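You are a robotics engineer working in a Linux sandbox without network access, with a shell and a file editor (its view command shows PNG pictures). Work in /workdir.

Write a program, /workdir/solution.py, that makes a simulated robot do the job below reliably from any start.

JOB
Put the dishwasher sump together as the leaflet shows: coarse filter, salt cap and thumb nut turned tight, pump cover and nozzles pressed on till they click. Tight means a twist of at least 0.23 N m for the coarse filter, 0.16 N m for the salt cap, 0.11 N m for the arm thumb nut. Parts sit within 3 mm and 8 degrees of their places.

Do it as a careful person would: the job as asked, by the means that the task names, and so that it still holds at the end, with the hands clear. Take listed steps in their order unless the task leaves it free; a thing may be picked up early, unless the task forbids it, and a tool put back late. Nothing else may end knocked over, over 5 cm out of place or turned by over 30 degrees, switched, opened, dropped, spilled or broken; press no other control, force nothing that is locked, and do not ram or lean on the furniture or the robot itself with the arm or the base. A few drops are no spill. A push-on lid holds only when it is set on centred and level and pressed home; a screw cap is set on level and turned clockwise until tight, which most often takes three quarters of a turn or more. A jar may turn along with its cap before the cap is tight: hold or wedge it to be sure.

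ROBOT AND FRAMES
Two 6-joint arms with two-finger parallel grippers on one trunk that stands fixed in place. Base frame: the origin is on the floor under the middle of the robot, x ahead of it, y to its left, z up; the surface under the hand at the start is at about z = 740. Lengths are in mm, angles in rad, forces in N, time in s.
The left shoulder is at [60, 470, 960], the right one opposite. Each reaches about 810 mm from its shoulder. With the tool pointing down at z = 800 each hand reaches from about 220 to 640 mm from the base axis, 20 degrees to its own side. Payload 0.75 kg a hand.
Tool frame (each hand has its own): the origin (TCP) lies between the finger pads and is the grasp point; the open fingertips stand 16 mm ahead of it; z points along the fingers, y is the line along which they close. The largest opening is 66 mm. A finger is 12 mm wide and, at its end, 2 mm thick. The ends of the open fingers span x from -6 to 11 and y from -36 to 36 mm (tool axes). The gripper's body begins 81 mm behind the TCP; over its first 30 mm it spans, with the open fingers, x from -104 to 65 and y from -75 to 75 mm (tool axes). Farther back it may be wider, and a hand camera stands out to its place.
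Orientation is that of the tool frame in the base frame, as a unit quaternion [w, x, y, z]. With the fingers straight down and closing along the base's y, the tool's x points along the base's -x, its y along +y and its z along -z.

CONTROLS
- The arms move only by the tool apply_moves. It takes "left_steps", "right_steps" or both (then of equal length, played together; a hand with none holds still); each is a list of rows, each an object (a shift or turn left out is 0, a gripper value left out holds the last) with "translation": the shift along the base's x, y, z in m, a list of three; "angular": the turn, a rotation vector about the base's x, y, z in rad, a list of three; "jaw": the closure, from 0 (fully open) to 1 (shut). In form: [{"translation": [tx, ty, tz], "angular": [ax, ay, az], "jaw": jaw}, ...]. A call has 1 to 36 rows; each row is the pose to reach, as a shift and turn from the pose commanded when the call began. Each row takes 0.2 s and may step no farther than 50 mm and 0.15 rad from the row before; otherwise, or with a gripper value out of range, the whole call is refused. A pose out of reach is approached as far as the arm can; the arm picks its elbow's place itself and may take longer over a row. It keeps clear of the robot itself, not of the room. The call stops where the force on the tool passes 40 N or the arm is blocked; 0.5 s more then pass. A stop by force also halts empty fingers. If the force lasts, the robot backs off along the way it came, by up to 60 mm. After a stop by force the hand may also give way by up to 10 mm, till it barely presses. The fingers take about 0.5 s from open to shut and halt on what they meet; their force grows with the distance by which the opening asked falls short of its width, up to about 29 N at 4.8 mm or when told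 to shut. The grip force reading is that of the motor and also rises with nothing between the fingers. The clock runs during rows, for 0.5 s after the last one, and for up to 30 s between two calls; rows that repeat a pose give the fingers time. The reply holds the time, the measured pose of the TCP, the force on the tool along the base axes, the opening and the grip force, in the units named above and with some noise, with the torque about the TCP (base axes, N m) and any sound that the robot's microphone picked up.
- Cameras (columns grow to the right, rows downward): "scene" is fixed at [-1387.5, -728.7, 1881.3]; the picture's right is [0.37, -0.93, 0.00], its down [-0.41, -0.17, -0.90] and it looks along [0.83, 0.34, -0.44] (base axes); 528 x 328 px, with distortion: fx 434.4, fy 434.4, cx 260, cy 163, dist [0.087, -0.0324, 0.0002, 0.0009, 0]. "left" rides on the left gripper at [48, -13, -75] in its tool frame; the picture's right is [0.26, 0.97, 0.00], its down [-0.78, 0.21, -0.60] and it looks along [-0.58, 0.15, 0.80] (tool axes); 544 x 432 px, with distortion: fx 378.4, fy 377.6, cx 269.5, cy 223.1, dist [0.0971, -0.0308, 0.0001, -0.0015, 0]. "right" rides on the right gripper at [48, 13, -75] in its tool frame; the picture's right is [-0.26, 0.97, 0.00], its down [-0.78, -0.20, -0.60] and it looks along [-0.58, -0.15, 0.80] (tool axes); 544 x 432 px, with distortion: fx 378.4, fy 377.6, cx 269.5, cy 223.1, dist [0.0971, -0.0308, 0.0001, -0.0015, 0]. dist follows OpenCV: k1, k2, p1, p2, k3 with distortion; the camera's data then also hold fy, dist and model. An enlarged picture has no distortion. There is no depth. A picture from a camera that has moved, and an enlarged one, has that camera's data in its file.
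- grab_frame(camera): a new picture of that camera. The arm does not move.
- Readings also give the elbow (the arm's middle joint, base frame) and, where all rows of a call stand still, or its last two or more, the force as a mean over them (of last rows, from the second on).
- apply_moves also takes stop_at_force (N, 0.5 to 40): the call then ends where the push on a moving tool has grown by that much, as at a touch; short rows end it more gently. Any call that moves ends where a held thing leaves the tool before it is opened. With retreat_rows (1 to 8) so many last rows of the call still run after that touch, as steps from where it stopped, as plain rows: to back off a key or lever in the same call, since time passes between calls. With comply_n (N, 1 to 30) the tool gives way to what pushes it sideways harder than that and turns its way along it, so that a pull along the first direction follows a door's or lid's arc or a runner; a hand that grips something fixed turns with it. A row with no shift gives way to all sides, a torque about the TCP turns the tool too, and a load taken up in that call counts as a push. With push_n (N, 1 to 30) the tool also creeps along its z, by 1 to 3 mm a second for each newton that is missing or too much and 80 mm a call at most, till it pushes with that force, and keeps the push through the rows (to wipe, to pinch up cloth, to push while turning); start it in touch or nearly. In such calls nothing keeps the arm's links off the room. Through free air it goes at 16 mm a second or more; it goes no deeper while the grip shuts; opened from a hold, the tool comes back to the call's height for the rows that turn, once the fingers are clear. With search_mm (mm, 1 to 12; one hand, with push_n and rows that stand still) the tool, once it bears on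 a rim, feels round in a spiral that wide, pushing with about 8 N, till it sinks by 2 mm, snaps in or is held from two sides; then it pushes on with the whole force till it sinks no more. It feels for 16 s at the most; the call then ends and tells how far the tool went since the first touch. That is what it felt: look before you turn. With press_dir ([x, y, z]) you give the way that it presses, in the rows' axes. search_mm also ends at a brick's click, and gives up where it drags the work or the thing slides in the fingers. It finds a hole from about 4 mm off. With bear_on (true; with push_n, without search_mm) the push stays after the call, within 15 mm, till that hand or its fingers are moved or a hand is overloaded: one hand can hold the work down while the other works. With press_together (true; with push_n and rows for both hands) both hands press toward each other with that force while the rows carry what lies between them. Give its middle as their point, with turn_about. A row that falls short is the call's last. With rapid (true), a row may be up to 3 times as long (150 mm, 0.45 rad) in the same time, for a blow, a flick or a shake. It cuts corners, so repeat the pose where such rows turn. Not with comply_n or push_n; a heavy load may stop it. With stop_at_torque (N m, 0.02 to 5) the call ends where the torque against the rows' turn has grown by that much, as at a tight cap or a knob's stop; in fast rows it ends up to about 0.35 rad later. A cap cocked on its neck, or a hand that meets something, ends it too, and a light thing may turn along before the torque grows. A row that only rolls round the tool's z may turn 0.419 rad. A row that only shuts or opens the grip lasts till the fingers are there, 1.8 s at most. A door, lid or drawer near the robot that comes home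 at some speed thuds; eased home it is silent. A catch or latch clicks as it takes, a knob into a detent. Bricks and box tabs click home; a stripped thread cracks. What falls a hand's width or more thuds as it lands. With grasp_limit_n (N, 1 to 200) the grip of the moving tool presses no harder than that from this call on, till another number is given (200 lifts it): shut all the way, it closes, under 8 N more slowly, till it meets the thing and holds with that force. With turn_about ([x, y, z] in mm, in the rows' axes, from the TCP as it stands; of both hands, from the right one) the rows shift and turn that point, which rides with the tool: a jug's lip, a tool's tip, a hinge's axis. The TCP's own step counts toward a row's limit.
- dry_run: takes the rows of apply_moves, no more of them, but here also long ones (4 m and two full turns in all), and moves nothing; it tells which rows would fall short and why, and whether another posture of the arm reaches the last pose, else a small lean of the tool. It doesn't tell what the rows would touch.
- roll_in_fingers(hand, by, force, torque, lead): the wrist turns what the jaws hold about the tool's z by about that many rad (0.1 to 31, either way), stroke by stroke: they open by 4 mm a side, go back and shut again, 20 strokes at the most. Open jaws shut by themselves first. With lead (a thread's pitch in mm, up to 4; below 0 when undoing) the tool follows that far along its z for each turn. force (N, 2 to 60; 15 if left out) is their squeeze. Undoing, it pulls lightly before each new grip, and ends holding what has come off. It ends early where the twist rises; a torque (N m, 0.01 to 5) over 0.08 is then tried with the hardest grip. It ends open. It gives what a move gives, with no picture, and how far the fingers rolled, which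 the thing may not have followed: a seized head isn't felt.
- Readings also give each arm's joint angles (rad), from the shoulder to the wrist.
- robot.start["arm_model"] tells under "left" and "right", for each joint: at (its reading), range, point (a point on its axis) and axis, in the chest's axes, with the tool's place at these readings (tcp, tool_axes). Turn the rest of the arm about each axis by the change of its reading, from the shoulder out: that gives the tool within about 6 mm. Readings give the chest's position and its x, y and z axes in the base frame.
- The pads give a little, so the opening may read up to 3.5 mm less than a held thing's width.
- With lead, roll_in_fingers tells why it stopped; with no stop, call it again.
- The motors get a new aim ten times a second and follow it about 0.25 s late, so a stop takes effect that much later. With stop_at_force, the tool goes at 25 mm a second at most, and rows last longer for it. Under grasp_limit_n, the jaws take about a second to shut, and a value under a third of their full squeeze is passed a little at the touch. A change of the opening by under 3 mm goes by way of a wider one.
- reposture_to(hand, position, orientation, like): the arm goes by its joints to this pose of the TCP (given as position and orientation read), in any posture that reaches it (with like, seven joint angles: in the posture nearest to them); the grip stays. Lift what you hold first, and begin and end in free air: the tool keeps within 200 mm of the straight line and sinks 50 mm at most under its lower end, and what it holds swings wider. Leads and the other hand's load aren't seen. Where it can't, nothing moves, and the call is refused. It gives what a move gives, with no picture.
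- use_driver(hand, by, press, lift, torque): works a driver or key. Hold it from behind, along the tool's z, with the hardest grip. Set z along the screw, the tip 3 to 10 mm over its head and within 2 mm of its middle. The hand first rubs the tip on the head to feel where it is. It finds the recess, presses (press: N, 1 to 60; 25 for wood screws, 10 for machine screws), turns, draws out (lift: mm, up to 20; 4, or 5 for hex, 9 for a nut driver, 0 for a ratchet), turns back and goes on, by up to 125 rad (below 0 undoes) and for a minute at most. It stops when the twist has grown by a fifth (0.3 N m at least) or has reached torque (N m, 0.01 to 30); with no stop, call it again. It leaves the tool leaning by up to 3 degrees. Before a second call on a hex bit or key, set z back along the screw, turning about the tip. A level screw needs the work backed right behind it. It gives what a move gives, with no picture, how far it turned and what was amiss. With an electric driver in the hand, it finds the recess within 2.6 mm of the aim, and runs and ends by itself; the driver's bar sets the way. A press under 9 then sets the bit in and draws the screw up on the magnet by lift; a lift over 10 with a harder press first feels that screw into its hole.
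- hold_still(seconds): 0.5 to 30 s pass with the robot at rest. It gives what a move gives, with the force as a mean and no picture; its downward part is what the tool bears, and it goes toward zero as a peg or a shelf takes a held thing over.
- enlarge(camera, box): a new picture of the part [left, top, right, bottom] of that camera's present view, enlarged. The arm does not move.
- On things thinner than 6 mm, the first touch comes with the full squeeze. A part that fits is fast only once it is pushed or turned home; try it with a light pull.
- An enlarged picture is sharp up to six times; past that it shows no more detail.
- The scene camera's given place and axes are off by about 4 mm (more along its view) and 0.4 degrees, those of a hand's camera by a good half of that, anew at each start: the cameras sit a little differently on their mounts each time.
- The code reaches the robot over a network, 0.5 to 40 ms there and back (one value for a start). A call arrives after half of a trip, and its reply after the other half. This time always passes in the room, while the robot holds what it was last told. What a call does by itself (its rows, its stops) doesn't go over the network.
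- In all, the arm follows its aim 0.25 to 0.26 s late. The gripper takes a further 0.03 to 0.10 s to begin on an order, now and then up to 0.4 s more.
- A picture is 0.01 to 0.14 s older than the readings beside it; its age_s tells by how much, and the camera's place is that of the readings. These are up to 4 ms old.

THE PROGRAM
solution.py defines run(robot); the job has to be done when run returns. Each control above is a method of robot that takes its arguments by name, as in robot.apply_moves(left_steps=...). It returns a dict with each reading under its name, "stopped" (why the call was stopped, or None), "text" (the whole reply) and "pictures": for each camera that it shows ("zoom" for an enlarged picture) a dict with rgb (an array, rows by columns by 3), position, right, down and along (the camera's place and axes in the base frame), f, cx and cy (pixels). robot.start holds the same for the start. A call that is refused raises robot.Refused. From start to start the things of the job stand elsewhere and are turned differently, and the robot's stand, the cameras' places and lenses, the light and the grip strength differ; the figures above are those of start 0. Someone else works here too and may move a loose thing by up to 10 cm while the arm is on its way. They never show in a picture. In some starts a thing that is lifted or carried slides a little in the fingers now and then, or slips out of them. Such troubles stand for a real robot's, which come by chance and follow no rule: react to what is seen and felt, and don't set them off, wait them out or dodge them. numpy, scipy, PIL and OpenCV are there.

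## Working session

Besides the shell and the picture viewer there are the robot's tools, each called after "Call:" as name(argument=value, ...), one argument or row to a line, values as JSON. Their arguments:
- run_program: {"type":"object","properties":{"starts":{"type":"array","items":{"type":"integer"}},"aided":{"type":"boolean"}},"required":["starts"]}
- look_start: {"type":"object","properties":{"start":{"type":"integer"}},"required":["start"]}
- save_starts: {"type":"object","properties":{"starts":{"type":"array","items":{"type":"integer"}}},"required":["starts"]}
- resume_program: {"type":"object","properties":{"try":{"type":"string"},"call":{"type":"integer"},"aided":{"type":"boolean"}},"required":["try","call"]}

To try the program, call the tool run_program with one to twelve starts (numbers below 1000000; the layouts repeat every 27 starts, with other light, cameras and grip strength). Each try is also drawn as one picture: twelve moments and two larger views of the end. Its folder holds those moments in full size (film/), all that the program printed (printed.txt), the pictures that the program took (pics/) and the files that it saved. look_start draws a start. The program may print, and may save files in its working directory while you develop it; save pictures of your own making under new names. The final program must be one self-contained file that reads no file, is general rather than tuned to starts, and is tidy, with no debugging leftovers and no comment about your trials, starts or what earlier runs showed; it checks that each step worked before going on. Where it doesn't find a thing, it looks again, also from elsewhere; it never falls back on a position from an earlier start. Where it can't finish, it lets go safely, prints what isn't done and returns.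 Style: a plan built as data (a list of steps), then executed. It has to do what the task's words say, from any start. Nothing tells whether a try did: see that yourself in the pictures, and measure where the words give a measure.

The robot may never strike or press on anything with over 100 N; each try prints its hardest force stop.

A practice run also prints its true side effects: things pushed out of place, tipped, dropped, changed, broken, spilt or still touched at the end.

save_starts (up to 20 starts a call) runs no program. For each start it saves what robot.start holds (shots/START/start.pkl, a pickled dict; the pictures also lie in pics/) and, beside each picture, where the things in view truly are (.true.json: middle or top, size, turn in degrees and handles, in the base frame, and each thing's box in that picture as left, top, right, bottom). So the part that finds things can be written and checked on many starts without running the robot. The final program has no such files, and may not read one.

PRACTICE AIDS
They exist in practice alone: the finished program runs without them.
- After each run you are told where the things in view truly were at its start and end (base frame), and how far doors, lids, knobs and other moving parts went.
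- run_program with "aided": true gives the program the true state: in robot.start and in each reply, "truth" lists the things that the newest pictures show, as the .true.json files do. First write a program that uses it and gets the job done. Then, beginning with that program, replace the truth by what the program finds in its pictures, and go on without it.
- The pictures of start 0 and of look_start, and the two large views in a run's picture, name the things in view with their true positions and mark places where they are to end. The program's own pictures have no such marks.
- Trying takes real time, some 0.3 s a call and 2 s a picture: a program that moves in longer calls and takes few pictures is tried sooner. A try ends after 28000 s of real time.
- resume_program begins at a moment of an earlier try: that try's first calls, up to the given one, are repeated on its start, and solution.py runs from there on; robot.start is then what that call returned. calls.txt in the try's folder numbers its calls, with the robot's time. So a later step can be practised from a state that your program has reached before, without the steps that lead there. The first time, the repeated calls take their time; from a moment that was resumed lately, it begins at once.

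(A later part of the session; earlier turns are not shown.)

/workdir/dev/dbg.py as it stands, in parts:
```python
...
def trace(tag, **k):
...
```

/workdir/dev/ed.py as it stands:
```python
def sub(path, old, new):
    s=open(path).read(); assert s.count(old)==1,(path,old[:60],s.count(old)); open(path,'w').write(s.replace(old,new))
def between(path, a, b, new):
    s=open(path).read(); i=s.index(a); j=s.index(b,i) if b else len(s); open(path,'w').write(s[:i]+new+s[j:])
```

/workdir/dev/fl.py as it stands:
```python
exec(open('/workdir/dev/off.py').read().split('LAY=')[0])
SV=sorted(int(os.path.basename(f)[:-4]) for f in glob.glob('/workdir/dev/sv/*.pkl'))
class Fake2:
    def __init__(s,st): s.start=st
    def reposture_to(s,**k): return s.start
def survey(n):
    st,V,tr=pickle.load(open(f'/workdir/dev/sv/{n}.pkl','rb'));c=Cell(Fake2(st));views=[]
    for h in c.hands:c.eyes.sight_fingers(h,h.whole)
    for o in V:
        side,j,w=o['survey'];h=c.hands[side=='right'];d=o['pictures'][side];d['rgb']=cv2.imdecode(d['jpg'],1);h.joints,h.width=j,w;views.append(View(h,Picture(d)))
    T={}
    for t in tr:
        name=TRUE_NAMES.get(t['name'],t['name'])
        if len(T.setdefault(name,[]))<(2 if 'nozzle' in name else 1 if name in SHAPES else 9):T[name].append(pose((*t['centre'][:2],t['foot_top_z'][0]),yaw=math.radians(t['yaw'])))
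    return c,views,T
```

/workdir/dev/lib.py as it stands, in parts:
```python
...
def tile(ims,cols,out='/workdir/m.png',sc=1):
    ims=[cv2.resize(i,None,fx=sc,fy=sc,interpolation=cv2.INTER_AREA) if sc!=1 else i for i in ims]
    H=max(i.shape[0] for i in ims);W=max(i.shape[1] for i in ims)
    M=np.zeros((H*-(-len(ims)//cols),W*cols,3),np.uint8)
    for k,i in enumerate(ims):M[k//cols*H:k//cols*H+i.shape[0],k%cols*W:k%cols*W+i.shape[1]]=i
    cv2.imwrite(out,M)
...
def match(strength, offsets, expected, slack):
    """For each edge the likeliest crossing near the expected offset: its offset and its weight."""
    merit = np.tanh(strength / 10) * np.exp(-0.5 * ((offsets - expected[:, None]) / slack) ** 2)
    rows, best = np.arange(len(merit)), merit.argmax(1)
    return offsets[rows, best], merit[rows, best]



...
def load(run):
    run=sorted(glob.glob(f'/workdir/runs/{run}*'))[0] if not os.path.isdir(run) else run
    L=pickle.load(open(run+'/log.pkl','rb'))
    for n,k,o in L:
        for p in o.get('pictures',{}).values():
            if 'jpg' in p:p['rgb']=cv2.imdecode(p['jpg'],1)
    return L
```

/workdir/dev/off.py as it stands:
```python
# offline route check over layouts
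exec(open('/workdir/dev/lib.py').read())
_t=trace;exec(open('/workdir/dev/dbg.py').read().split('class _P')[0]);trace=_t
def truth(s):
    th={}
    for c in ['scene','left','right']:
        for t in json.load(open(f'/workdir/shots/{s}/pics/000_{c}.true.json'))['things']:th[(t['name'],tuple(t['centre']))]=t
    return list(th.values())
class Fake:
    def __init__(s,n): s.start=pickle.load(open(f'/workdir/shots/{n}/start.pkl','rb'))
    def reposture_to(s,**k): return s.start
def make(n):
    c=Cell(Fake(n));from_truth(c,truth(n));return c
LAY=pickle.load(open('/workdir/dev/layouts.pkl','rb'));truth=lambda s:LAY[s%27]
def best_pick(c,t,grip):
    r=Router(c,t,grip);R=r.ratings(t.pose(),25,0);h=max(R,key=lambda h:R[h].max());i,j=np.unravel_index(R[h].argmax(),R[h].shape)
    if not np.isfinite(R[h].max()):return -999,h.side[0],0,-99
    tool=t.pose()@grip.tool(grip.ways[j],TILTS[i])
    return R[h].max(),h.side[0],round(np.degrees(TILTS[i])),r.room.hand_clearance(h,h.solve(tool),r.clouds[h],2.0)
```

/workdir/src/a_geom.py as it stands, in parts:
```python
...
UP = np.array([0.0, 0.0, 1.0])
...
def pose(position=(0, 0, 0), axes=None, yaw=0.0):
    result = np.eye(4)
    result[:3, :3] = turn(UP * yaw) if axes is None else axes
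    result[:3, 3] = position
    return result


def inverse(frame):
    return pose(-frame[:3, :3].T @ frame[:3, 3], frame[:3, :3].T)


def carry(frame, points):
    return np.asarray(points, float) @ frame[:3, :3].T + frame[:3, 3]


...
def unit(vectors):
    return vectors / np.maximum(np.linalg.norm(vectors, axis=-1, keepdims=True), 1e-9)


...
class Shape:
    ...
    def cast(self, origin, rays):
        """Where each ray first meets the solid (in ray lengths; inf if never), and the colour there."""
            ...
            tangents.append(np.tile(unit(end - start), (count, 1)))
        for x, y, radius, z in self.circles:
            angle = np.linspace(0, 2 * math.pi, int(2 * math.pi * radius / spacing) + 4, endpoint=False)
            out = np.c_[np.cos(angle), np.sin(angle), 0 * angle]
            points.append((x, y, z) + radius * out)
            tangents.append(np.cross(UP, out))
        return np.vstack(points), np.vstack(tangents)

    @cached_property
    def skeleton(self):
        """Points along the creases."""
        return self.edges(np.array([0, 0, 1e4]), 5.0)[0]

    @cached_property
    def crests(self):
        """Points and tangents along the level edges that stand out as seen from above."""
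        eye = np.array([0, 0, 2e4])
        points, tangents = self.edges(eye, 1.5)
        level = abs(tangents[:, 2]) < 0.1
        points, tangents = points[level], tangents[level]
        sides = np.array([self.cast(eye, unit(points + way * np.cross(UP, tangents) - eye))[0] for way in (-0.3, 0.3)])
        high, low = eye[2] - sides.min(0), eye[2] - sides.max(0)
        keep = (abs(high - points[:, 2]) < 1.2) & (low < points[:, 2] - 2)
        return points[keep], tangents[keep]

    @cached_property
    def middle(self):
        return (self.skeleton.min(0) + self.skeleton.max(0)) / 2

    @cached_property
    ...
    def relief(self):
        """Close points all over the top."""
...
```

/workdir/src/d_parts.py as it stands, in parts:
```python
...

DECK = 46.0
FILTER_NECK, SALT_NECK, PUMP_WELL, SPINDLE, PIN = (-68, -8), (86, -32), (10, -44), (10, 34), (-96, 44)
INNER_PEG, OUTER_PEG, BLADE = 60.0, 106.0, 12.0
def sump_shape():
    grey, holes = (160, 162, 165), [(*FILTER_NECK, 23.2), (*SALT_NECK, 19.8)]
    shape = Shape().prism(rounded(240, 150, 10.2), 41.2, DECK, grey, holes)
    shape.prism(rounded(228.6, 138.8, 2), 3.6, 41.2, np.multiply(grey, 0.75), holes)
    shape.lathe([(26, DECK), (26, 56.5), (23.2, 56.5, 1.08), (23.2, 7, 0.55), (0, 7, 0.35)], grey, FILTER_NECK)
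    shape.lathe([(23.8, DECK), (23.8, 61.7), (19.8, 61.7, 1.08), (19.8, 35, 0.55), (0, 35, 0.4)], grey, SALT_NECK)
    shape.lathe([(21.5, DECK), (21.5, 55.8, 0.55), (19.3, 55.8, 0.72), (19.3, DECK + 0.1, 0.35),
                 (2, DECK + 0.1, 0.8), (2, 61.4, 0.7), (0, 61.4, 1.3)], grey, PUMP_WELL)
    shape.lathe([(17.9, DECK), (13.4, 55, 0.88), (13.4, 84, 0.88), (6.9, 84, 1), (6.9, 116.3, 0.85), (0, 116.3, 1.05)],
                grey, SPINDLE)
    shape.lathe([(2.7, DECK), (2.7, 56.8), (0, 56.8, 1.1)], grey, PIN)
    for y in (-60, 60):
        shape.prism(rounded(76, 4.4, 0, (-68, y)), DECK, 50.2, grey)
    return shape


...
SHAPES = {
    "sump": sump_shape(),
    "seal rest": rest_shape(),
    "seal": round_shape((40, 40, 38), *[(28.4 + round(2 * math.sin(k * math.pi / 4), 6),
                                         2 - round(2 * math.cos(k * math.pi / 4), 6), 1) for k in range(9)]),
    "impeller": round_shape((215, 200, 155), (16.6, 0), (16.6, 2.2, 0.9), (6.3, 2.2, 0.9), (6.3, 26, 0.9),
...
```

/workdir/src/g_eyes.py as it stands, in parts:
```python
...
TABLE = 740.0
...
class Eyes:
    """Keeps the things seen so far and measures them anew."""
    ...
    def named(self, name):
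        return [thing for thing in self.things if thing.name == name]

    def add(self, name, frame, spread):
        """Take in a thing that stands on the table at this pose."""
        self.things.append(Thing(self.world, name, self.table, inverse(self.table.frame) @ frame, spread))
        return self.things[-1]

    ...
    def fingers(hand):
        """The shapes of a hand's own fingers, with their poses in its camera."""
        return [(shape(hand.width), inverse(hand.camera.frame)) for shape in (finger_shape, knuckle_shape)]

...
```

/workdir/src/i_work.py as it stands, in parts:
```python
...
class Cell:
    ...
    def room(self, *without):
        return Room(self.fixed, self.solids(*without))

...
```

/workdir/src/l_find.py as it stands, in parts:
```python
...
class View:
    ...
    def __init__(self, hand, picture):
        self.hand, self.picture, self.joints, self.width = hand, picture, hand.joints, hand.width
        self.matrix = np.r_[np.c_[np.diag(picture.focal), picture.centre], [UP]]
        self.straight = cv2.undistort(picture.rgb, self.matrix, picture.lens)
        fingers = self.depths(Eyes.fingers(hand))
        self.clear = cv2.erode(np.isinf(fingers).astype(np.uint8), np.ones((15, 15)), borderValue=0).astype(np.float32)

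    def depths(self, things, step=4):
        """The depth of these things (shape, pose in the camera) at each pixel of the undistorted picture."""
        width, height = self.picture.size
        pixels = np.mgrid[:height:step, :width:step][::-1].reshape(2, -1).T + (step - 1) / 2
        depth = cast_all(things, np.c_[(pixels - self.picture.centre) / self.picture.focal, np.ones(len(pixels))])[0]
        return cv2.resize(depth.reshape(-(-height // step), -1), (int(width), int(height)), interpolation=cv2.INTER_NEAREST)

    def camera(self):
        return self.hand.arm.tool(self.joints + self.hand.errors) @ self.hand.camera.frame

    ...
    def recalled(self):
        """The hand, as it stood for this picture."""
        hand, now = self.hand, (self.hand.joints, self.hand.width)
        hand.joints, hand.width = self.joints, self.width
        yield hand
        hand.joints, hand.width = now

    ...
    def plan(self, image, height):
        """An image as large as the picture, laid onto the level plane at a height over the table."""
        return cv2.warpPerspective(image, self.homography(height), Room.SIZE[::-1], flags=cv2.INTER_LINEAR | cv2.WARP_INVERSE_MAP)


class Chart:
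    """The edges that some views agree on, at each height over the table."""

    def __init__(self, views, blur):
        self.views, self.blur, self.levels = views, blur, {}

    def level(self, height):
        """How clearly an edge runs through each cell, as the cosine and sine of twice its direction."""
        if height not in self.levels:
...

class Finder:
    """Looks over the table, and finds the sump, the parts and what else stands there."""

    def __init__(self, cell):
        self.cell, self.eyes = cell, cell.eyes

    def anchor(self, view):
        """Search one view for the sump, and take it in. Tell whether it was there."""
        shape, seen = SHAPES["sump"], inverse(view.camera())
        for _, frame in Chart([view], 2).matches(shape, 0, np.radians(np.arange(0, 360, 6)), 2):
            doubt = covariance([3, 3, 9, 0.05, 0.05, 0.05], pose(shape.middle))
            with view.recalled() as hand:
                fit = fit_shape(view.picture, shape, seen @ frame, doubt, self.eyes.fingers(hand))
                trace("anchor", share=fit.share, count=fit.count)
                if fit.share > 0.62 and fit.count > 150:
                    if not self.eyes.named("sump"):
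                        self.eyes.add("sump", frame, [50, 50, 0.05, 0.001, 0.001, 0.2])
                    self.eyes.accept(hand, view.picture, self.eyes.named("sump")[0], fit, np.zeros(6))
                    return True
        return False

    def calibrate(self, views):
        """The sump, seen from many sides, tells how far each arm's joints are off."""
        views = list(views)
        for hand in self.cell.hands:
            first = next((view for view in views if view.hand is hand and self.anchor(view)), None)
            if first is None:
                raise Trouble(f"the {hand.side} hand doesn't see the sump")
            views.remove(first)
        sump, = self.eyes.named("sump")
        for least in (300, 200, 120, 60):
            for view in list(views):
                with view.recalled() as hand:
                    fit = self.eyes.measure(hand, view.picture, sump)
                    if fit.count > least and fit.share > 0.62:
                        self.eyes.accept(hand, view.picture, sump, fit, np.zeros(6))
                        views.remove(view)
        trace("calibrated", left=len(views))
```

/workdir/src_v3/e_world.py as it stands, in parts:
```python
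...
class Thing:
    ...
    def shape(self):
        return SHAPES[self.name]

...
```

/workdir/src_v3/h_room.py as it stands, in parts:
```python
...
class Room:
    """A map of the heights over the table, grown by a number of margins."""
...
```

```bash
cd /workdir && python3 - <<'E'
exec(open('/workdir/dev/ed.py').read())
A='/workdir/src/a_geom.py';F='/workdir/src/l_find.py';P='/workdir/src/d_parts.py'
between(A,"    @cached_property\n    def crests","    @cached_property\n    def middle",'''    @cached_property
    def crests(self):
        """The level edges that stand out as seen from above: points, ways to their high side, and its colours."""
        eye = np.array([0, 0, 2e4])
        points, tangents = self.edges(eye, 1.5)
        level = abs(tangents[:, 2]) < 0.1
        points = np.tile(points[level], (2, 1))
        ways = np.vstack([side * np.cross(UP, tangents[level]) for side in (-1, 1)])
        depths, colours = self.cast(eye, unit(points + 0.3 * ways - eye))
        over = eye[2] - depths - points[:, 2]
        keep = (abs(over) < 1.2) & (np.roll(over, len(over) // 2) < -2)
        return points[keep], ways[keep], colours[keep]

''')
between(F,"class Chart:","class Finder:",'''def colour_gap(seen, expected):
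    """How far a colour is from the expected one, in spreads; brightness counts less than hue."""
    seen, expected = np.log(seen + 16), np.log(expected + 16)
    hue = expected - expected.mean()
    return math.hypot((seen - expected).mean() / 0.3, np.linalg.norm(seen - seen.mean() - hue) / (0.09 + 0.25 * np.linalg.norm(hue)))


class Chart:
    """The edges and colours that some views agree on, at each height over the table."""

    def __init__(self, views, blur, gains=None):
        self.views, self.blur, self.gains, self.levels = views, blur, gains, {}

    def level(self, height):
        """For each cell: how clearly an edge runs through it (cosine and sine of twice its normal), and the colour."""
        if height not in self.levels:
            edges, colours = np.zeros((*Room.SIZE, 2), np.float32), np.zeros((*Room.SIZE, 3), np.float32)
            count = np.full((*Room.SIZE, 1), 0.01, np.float32)
            for view in self.views:
                flat, seen = view.plan(view.straight, height), view.plan(view.clear, height)
                dx, dy = (cv2.Sobel(flat, -1, *way, scale=1 / 8) for way in ((0, 1), (1, 0)))
                xx, yy, xy = (cv2.GaussianBlur(np.einsum("ijk,ijk->ij", *pair) * seen, (0, 0), self.blur)
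                              for pair in ((dx, dx), (dy, dy), (dx, dy)))
                edges += np.dstack([xx - yy, 2 * xy]) * (seen / (xx + yy + 60 / self.blur))[..., None]
                colours += flat * seen[..., None] * (self.gains[view.hand] if self.gains else 1)
                count += seen[..., None]
            self.levels[height] = edges / (count + 0.5), colours / count
        return self.levels[height]

    def matches(self, shape, height, yaws, count):
        """The likeliest poses of a shape whose foot is at a height over the table, each after its score."""
        points, ways, paint = shape.crests
        levels = np.round((points[:, 2] + height) / 3).astype(int) * 3
        reach = int(np.linalg.norm(points[:, :2], axis=1).max() / Room.CELL) + 2
        scores = np.zeros((len(yaws), *Room.SIZE), np.float32)
        for score, yaw in zip(scores, yaws):
            cells = np.round(carry(pose(yaw=yaw), points)[:, :2] / Room.CELL).astype(int) + reach
            angles = 2 * (np.arctan2(ways[:, 1], ways[:, 0]) + yaw)
            for level in np.unique(levels):
                kernel, here = np.zeros((2 * reach + 1, 2 * reach + 1, 2), np.float32), levels == level
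                np.add.at(kernel, tuple(cells[here].T), np.c_[np.cos(angles), np.sin(angles)][here] / len(points))
                field = cv2.copyMakeBorder(self.level(level)[0], *[reach] * 4, cv2.BORDER_CONSTANT)
                score += cv2.matchTemplate(field, kernel, cv2.TM_CCORR)
        best, found = scores.max(0), []
        for i, j in np.argwhere((best == cv2.dilate(best, np.ones((7, 7)))) & (best > 0.15)):
            frame = pose((*(Room.CORNER + Room.CELL * np.array([i, j])), TABLE + height), yaw=yaws[scores[:, i, j].argmax()])
            inner = np.array(Room.cells(carry(frame, points + 1.8 * ways)))
            seen = np.vstack([self.level(level)[1][tuple(inner[:, levels == level])] for level in np.unique(levels)])
            gap = colour_gap(np.median(seen, 0), np.median(paint, 0)) if self.gains else 0
            found.append((best[i, j] - 0.1 * gap, frame, gap))
        return sorted(found, key=lambda match: -match[0])[:count]


''')
sub(F,"for _, frame in Chart([view], 2)","for _, frame, _ in Chart([view], 2)")
sub(F,'''        trace("calibrated", left=len(views))
''','''        trace("calibrated", left=len(views))

    def balance(self, views):
        """The grey of the sump tells how each camera renders colours."""
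        sump, = self.eyes.named("sump")
        deck = Room.cells(carry(sump.pose(), sump.shape.relief[abs(sump.shape.relief[:, 2] - DECK) < 0.1]))
        for hand in self.cell.hands:
            colours = Chart([view for view in views if view.hand is hand], 1).level(DECK)[1][deck]
            self.gains[hand] = np.float32(GREY / np.median(colours[colours.min(1) > 0], 0))
''')
sub(F,"        self.cell, self.eyes = cell, cell.eyes\n","        self.cell, self.eyes, self.gains = cell, cell.eyes, {}\n")
sub(P,"DECK = 46.0\n","DECK, GREY = 46.0, (160, 160, 160)\n")
sub(P,"grey, holes = (160, 162, 165),","grey, holes = GREY,")
E
cat > /tmp/a.py <<'E'
exec(open('/workdir/dev/fl.py').read())
for n in SV[int(sys.argv[1])::2]:
    c,views,T=pickle.load(open(f'/tmp/cal{n}.pkl','rb'));t0=time.time();f=Finder(c);f.balance(views);ch=Chart(views,0.8,f.gains);out=[];s,=c.eyes.named('sump');M=s.pose()@inverse(T['sump'][0]);C={}
    M=pose(s.pose()[:3,3]-T['sump'][0][:3,3])
    for name,sh in SHAPES.items():
        if name=='sump':continue
        per={'flat screen':360,'spray arm':180,'seal rest':180,'coarse filter':180}.get(name,1)
        m=C[name]=ch.matches(sh,9*(name=='seal'),np.radians(np.arange(0,per,3 if name=='spray arm' else 6)),12)
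        d=np.array([min([math.dist(F[:2,3],(M@G)[:2,3]) for G in T.get(name,[np.eye(4)])]) for _,F,_ in m]);ok=d<7
        out.append(f"{name[:2]}{name.split()[-1][:2]} "+','.join(f'{m[k][0]*100:.0f}({m[k][2]:.1f})' for k in np.flatnonzero(ok))+f'/{m[np.flatnonzero(~ok)[0]][0]*100:.0f}'+('!' if not ok[:1+('nozz' in name)].all() else ''))
    print(n,*out,f'{time.time()-t0:.0f}s',flush=True);pickle.dump(C,open(f'/tmp/cand{n}.pkl','wb'))
E
python3 /tmp/a.py 0 > /tmp/o0 2>&1 & python3 /tmp/a.py 1 > /tmp/o1 2>&1; wait; cat /tmp/o0 /tmp/o1
```

```text
1 sere 26(1.0)/38! sese 52(1.8)/29 imim 25(0.2)/38! flsc 55(0.5)/31 puco 81(0.6)/67 fifi 74(0.3)/68 saca 60(1.2)/47 beri 67(1.0)/41 cofi 41(1.0)/22 spar 62(0.5)/33 thnu 52(1.3)/56! blno 45(1.3),36(1.1)/50! orno 59(0.6),56(0.5)/44 14s
4 sere /41! sese 50(1.9)/25 imim 20(0.5)/35! flsc 51(0.3)/29 puco 72(0.6)/61 fifi 77(0.5)/57 saca 56(1.2)/51 beri 61(0.6)/45 cofi 36(1.0)/24 spar 60(0.8)/30 thnu 38(1.3)/47! blno 49(1.3),18(1.7)/49! orno 54(0.5),32(1.1)/51! 14s
9 sere /42! sese 57(1.5)/30 imim /37! flsc 53(0.6)/33 puco 77(0.8)/59 fifi 78(0.3)/53 saca 61(1.0)/56 beri 56(1.5)/47 cofi 42(1.0)/22 spar 62(0.5)/33 thnu 55(1.3)/55 blno 48(1.3),28(1.6)/44! orno 61(0.3),54(0.6)/42 13s
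12 sere 26(0.8)/40! sese 51(2.0)/26 imim 16(0.4)/40! flsc 49(0.4)/29 puco 73(0.6)/56 fifi 82(0.2)/61 saca 57(1.3)/48 beri 59(1.2)/50 cofi 36(1.3)/20 spar 58(0.7)/31 thnu 43(1.6)/47! blno 42(1.5),38(1.5)/50! orno 39(0.8),13(1.9)/46! 13s
22 sere /40! sese 50(2.1)/29 imim 22(0.5)/31! flsc 55(0.4)/33 puco 77(0.6)/64 fifi 76(0.3)/68 saca 57(1.3)/47 beri 60(1.2)/38 cofi 38(0.9)/22 spar 63(0.5)/32 thnu 48(1.3)/56! blno 48(1.3),46(1.3)/53! orno 43(0.6),35(1.3)/50! 13s
39 sere 28(0.7)/38! sese 55(1.8)/25 imim 17(0.4)/41! flsc 54(0.4)/31 puco 75(0.4)/57 fifi 81(0.2)/58 saca 62(1.0)/49 beri 58(1.3)/51 cofi 38(1.2)/23 spar 58(0.6)/30 thnu 48(1.5)/44 blno 46(1.3),40(1.4)/51! orno 43(0.4),18(1.6)/46! 11s
3 sere 24(0.9)/42! sese 56(1.7)/28 imim 21(0.2)/34! flsc 54(0.5)/37 puco 75(0.6)/62 fifi 74(0.6)/61 saca 63(0.9)/51 beri 55(1.7)/49 cofi 34(0.9)/23 spar 60(0.7)/33 thnu 51(1.1)/50 blno 50(1.2),46(1.3)/51! orno 48(0.5),45(0.5)/49! 14s
7 sere /38! sese 47(2.3)/40 imim 24(0.2)/37! flsc 50(0.4)/31 puco 64(0.9)/67! fifi 77(0.3)/59 saca 63(1.1)/60 beri 58(1.2)/50 cofi 40(1.0)/22 spar 53(0.6)/33 thnu 55(1.3)/59! blno 51(1.1),47(1.5)/41 orno 43(0.8),43(0.8)/36 14s
10 sere 23(1.1)/40! sese 56(1.9)/38 imim 19(0.3)/22! flsc 66(0.5)/45 puco 78(0.7)/78 fifi 74(0.2)/57 saca 57(1.5)/45 beri 65(0.6)/27 cofi 36(0.9)/23 spar 59(0.6)/31 thnu 47(1.2)/44 blno 46(1.1),40(1.1)/42! orno 59(0.2),36(1.1)/41! 13s
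20 sere /39! sese 54(2.2)/30 imim /37! flsc 59(0.6)/41 puco 77(0.4)/63 fifi 79(0.3)/57 saca 63(1.2)/46 beri 42(1.3)/38 cofi 38(1.1)/22 spar 61(0.6)/33 thnu 44(1.3)/54! blno 48(1.2),43(1.4)/42 orno 48(1.0),42(0.6)/46! 13s
31 sere /40! sese 45(2.3)/28 imim 19(0.4)/37! flsc 51(0.3)/31 puco 72(0.5)/66 fifi 78(0.3)/60 saca 54(1.1)/57! beri 53(0.9)/42 cofi 33(1.2)/23 spar 60(0.6)/31 thnu 42(1.4)/50! blno 41(1.6),9(2.1)/49! orno 51(0.6),39(1.1)/47! 13s
```

```bash
cd /workdir && cat > /tmp/a.py <<'E'
exec(open('/workdir/dev/fl.py').read())
ims=[]
for n in (31,20,9):
    c,views,T=pickle.load(open(f'/tmp/cal{n}.pkl','rb'));f=Finder(c);f.balance(views);ch=Chart(views,0.8,f.gains);C=pickle.load(open(f'/tmp/cand{n}.pkl','rb'))
    im=np.clip(ch.level(12)[1],0,255).astype(np.uint8)[::-1,::-1,::-1];im=cv2.resize(np.ascontiguousarray(im),None,fx=1.4,fy=1.4)
    for name,col in (('blue nozzle',(255,0,0)),('orange nozzle',(0,128,255)),('thumb nut',(0,0,0)),('impeller',(255,0,255))):
        for k,(s,F,g) in enumerate(C[name][:5]):
            i,j=Room.cells(F[:3,3]);cv2.circle(im,(int((639-j)*1.4),int((419-i)*1.4)),13,col,1)
    ims.append(im)
    if n==31:
        cnt=sum(v.plan(v.clear,12) for v in views);ims.append(cv2.resize(cv2.applyColorMap((np.clip(cnt,0,8)*31).astype(np.uint8)[::-1,::-1].copy(),cv2.COLORMAP_JET),None,fx=1.4,fy=1.4))
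tile(ims,2)
E
python3 /tmp/a.py
```

```text
(no output)
```

View /workdir/m.png

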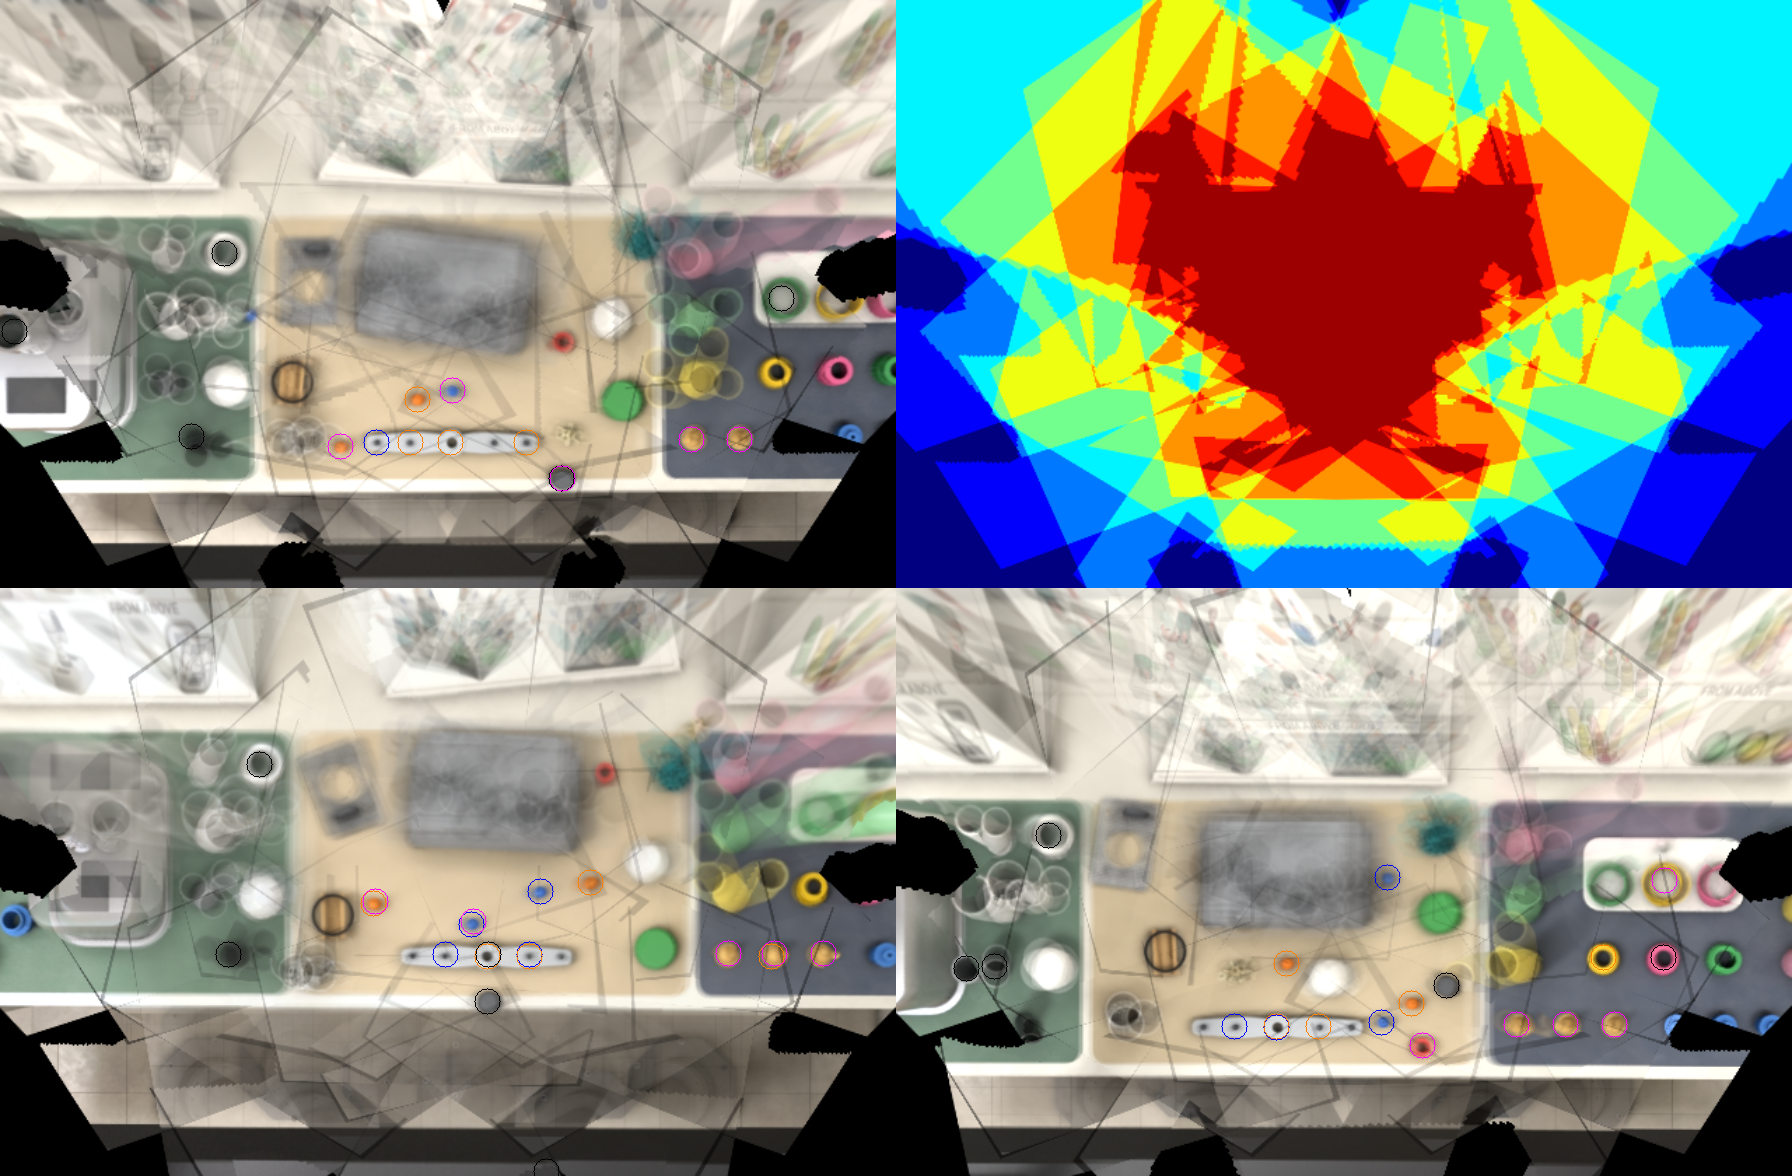

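```bash
cd /workdir && python3 - <<'E'
exec(open('/workdir/dev/ed.py').read())
A='/workdir/src/a_geom.py';F='/workdir/src/l_find.py';P='/workdir/src/d_parts.py'
between(F,"        self.straight = cv2.undistort","    def depths",'''        self.straight = cv2.undistort(picture.rgb, self.matrix, picture.lens)
        clear = np.isinf(self.depths(Eyes.fingers(hand))) & self.straight.any(2)
        self.clear = cv2.erode(clear.astype(np.float32), np.ones((11, 11)), borderValue=0)

''')
sub(F,"found.append((best[i, j] - 0.1 * gap, frame, gap))","found.append((best[i, j] * math.exp(-gap * gap / 5), frame, gap, np.median(seen, 0)))")
sub(F,"for _, frame, _ in Chart([view], 2)","for _, frame, *_ in Chart([view], 2)")
sub(F,"& (best > 0.15))","& (best > 0.08))")
E
cat > /tmp/a.py <<'E'
exec(open('/workdir/dev/fl.py').read())
import collections
R=collections.defaultdict(list)
ORDER=['spray arm','flat screen','seal','coarse filter','salt cap','fine filter','pump cover','bearing ring','blue nozzle','orange nozzle','thumb nut','impeller']
for n in SV[int(sys.argv[1])::2]:
    c,views,T=pickle.load(open(f'/tmp/cal{n}.pkl','rb'))
    for v in views:
        with v.recalled() as h: v.__init__(h,v.picture)
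    t0=time.time();f=Finder(c);f.balance(views);ch=Chart(views,0.8,f.gains);out=[];s,=c.eyes.named('sump');C={}
    M=pose(s.pose()[:3,3]-T['sump'][0][:3,3])
    for name in ORDER:
        sh=SHAPES[name];per={'flat screen':360,'spray arm':180,'seal rest':180,'coarse filter':180}.get(name,1)
        m=ch.matches(sh,9*(name=='seal'),np.radians(np.arange(0,per,3 if name=='spray arm' else 6)),60);room=c.room()
        m=[x for x in m if 235<x[1][0,3]<820 and abs(x[1][1,3])<480 and (room.grown[0][Room.cells(carry(x[1],sh.crests[0]*.6))]>TABLE).mean()<.3]
        d=np.array([min([math.dist(x[1][:2,3],(M@G)[:2,3]) for G in T.get(name,[np.eye(4)])]) for x in m]);ok=d<7
        out.append(f"{name[:2]}{name.split()[-1][:2]} "+','.join(f'{m[k][0]*100:.0f}' for k in np.flatnonzero(ok))+f'/{m[np.flatnonzero(~ok)[0]][0]*100:.0f}'+('!' if not ok[:1+('nozz' in name)].all() else ''))
        for k in np.flatnonzero(ok):R[name].append(m[k][3]);c.eyes.add(name,m[k][1],np.zeros(6))
    print(n,*out,f'{time.time()-t0:.0f}s',flush=True)
if sys.argv[1]=='0':
    for name in R:print(name,np.median(R[name],0).round(),np.median(SHAPES[name].crests[2],0).round())
E
python3 /tmp/a.py 0 > /tmp/o0 2>&1 & python3 /tmp/a.py 1 > /tmp/o1 2>&1; wait; cat /tmp/o1 /tmp/o0
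```

```text
3 spar 62/36 flsc 58/41 sese 41/24 cofi 36/5 saca 64/48 fifi 77/49 puco 80/62 beri 40/35 blno 47,44/17 orno 55,55/34 thnu 53/50 imim 24/29! 12s
7 spar 58/37 flsc 53/33 sese 26/20 cofi 42/5 saca 60/55 fifi 79/51 puco 70/68 beri 56/32 blno 48,41/16 orno 47,45/30 thnu 52/57! imim 26/35! 12s
10 spar 60/33 flsc 68/48 sese 39/5 cofi 40/5 saca 48/18 fifi 78/49 puco 77/81! beri 67/15 blno 50,47/17 orno 60,36/28 thnu 42/44! imim 22/21 12s
20 spar 64/36 flsc 60/44 sese 30/6 cofi 39/6 saca 59/20 fifi 82/48 puco 79/66 beri 41/17 blno 42,41/15 orno 49,48/26 thnu 41/51! imim 16/29! 11s
31 spar 63/36 flsc 55/32 sese 26/20 cofi 34/7 saca 54/56! fifi 82/62 puco 77/68 beri 57/30 blno 38,12/13! orno 60,39/23 thnu 38/52! imim 22/36! 11s
1 spar 65/37 flsc 59/35 sese 37/7 cofi 44/6 saca 55/20 fifi 78/67 puco 81/69 beri 63/17 blno 43,37/16 orno 60,58/24 thnu 48/56! imim 28/32! 12s
4 spar 61/34 flsc 54/33 sese 37/19 cofi 38/6 saca 54/20 fifi 79/55 puco 77/62 beri 63/28 blno 46,20/13 orno 57,34/23 thnu 39/47! imim 24/31! 12s
9 spar 65/37 flsc 56/36 sese 48/18 cofi 44/5 saca 62/52 fifi 80/53 puco 80/60 beri 49/32 blno 44,27/15 orno 62,56/29 thnu 52/56! imim 20/35! 12s
12 spar 61/35 flsc 52/33 sese 31/19 cofi 36/6 saca 51/32 fifi 87/51 puco 76/56 beri 57/34 blno 37,35/37! orno 47,16/27! thnu 38/48! imim 20/36! 11s
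22 spar 64/37 flsc 58/37 sese 27/7 cofi 42/6 saca 55/20 fifi 80/68 puco 80/67 beri 56/17 blno 48,45/17 orno 51,35/29 thnu 44/59! imim 27/31! 11s
39 spar 61/35 flsc 58/35 sese 42/17 cofi 37/6 saca 61/31 fifi 87/50 puco 80/60 beri 54/34 blno 43,37/38! orno 55,21/29! thnu 41/45! imim 20/37! 13s
spray arm [198. 196. 193.] [165. 168. 170.]
flat screen [148. 143. 133.] [135. 135. 130.]
seal [67. 59. 50.] [40. 40. 38.]
coarse filter [ 65. 146. 146.] [ 40. 135. 130.]
salt cap [ 98. 166.  99.] [ 64. 132.  64.]
fine filter [247. 238. 228.] [225. 225. 215.]
pump cover [255. 248. 233.] [210. 208. 201.]
bearing ring [223.  90.  83.] [200.  60.  50.]
blue nozzle [ 86. 116. 176.] [ 50.  90. 171.]
orange nozzle [236. 138.  63.] [225. 126.  45.]
thumb nut [108. 107. 106.] [66. 67. 69.]
impeller [176. 166. 133.] [194. 180. 140.]
```

```bash
cd /workdir && python3 - <<'E'
import glob,re,collections,numpy as np
S=collections.defaultdict(list)
for f in glob.glob('runs/030*/trace.txt')+glob.glob('runs/026*/trace.txt'):
    L=open(f).read().split('\n')
    for i,l in enumerate(L):
        if ' route ' in l or ' fetch ' in l:
            for m in L[i+1:i+6]:
                r=re.search(r'sight (\w+) ([a-z ]+) (True|False) ([\d.]+) (\d+) f (\d+)',m)
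                if r: S[r[2]].append(float(r[4]));break
for n,a in S.items():print(n,np.sort(a))
E
```

```text
seal [0.88 1.   1.   1.   1.   1.   1.   1.   1.   1.   1.  ]
impeller [0.69 0.72 0.73 0.75 0.76 0.76 0.78 0.81 0.82 0.82 0.82 0.83 0.84 0.88
 0.93 0.94]
orange nozzle [0.84 0.85 0.87 0.87 0.87 0.88 0.89]
flat screen [0.72 0.74 0.84 0.85 0.87 0.87 0.88 0.9  0.9  0.9  0.9  0.91 0.92 0.92]
pump cover [0.66 0.67 0.67 0.67 0.67 0.68 0.68 0.69 0.69 0.7  0.71 0.75]
fine filter [0.75 0.76 0.81 0.83 0.83 0.87 0.88 0.88 0.89 0.9 ]
salt cap [0.04 0.18 0.57 0.61 0.62 0.64 0.65 0.65 0.65 0.69 0.75]
bearing ring [0.63 0.64 0.65 0.67 0.67 0.68 0.71 0.74]
coarse filter [0.59 0.59 0.63 0.65 0.66 0.66 0.67 0.67 0.67 0.68 0.68 0.69 0.72]
spray arm [0.78 0.81 0.81 0.83 0.83 0.84 0.84 0.85 0.87]
thumb nut [0.09 0.56 0.6  0.62 0.65 0.66 0.66 0.7 ]
blue nozzle [0.75 0.8  0.81 0.83 0.83 0.84 0.84 0.89 0.9  0.9  0.92 0.96]
```

```bash
cd /workdir && cat > /tmp/h.py <<'E'
exec(open('/workdir/dev/fl.py').read())
import warnings;warnings.simplefilter('ignore')
def prep(n):
    c,views,T=pickle.load(open(f'/tmp/cal{n}.pkl','rb'))
    for v in views:
        with v.recalled() as h: v.__init__(h,v.picture)
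    f=Finder(c);f.balance(views);s,=c.eyes.named('sump');M=pose(s.pose()[:3,3]-T['sump'][0][:3,3])
    for name in SHAPES:
        for G in T.get(name,[])*(name!='sump'):c.eyes.add(name,M@G,np.zeros(6))
    G=[];W=[]
    for v in views:
        seen=inverse(v.camera());known=np.isfinite(v.depths([(t.shape,seen@t.pose()) for t in c.eyes.things]))
        W.append(v.plan(v.clear*(1-cv2.dilate(known.astype(np.float32),np.ones((13,13)))),0)>.99)
        G.append(np.log(v.plan(v.straight,0)*f.gains[v.hand]+16))
    return c,views,T,np.array(G),np.array(W)
if __name__=='__main__':
    for n in SV[int(sys.argv[1])::2]: t0=time.time();pickle.dump(prep(n),open(f'/tmp/g{n}.pkl','wb'));print(n,round(time.time()-t0),end='; ')
E
python3 /tmp/h.py 0 & python3 /tmp/h.py 1; wait
cat > /tmp/h2.py <<'E'
exec(open('/workdir/dev/fl.py').read())
import warnings;warnings.simplefilter('ignore')
def med(G,W):
    S=np.sort(np.where(W[...,None],G,np.inf),0);k=W.sum(0)
    return (np.take_along_axis(S,(np.maximum(k-1,0)//2)[None,...,None],0)[0]+np.take_along_axis(S,(k//2).clip(0,len(G)-1)[None,...,None],0)[0])/2
ims=[]
for n in map(int,sys.argv[1:]):
    c,views,T,G,W=pickle.load(open(f'/tmp/g{n}.pkl','rb'));t0=time.time()
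    M=med(G,W)
    for g,w in zip(G,W): g-=np.median((g-M)[w],0)
    M=med(G,W);D=G-M;lum=D.mean(3);gap=np.hypot(lum/.22,np.linalg.norm(D-lum[...,None],axis=3)/.06)
    FG=(gap>1)&W
    H=np.zeros(Room.SIZE,np.float32)
    for z in range(4,150,4):
        tot=np.zeros((*Room.SIZE,2),np.float32)
        for v,fg,w in zip(views,FG,W):
            e=v.camera()[:3,3];k=(e[2]-TABLE)/(e[2]-TABLE-z);o=(e[:2]-Room.CORNER)/Room.CELL*(1-k)
            tot+=cv2.warpAffine(np.dstack([fg,w]).astype(np.float32),np.array([[k,0,o[1]],[0,k,o[0]]]),Room.SIZE[::-1],flags=cv2.INTER_LINEAR|cv2.WARP_INVERSE_MAP)
        occ=(tot[...,0]>1.5)&(tot[...,0]>.72*tot[...,1]);occ=cv2.morphologyEx(occ.astype(np.uint8),cv2.MORPH_OPEN,np.ones((3,3)))>0
        H[occ]=z
    print(n,round(time.time()-t0),[(k[:8],int(H[Room.cells(carry(F,np.mgrid[-12:13:4,-12:13:4,:1].reshape(3,-1).T))].max())) for k in T if k not in SHAPES for F in T[k]])
    im=np.clip(np.nan_to_num(np.exp(M)-16,posinf=0),0,255).astype(np.uint8)[:,:,::-1];hm=cv2.applyColorMap((H*1.7).astype(np.uint8),cv2.COLORMAP_JET);hm[H==0]=im[H==0]//2
    ims+=[cv2.resize(np.ascontiguousarray(x[::-1,::-1][40:380]),None,fx=1.4,fy=1.4) for x in(im,hm)]
tile(ims,2)
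E
python3 /tmp/h2.py 31 20 9
```

```text
3 3; 7 3; 10 3; 20 3; 31 3; 1 3; 4 3; 9 2; 12 2; 22 3; 39 2; 31 2 [('yellow b', 148), ('green ba', 140), ('outlet p', 104), ('dip tube', 100), ('pink bab', 132), ('sump lea', 0), ('trap cup', 132), ('upturned', 0), ('trap bod', 136), ('flanged ', 84), ('union nu', 56)]
20 2 [('outlet p', 148), ('bottle t', 44), ('bottle t', 40), ('yellow b', 148), ('green ba', 148), ('upturned', 148), ('trap bod', 144), ('trap cup', 144)]
9 2 [('yellow b', 148), ('bottle t', 32), ('bottle t', 40), ('green ba', 148), ('outlet p', 60), ('trap cup', 92), ('dip tube', 24), ('vent ins', 0), ('pink col', 92), ('bottle c', 52), ('green co', 24), ('yellow c', 64), ('pink bab', 136), ('bottle l', 0), ('sump lea', 72), ('trap bod', 148), ('flanged ', 92), ('union nu', 92)]
```

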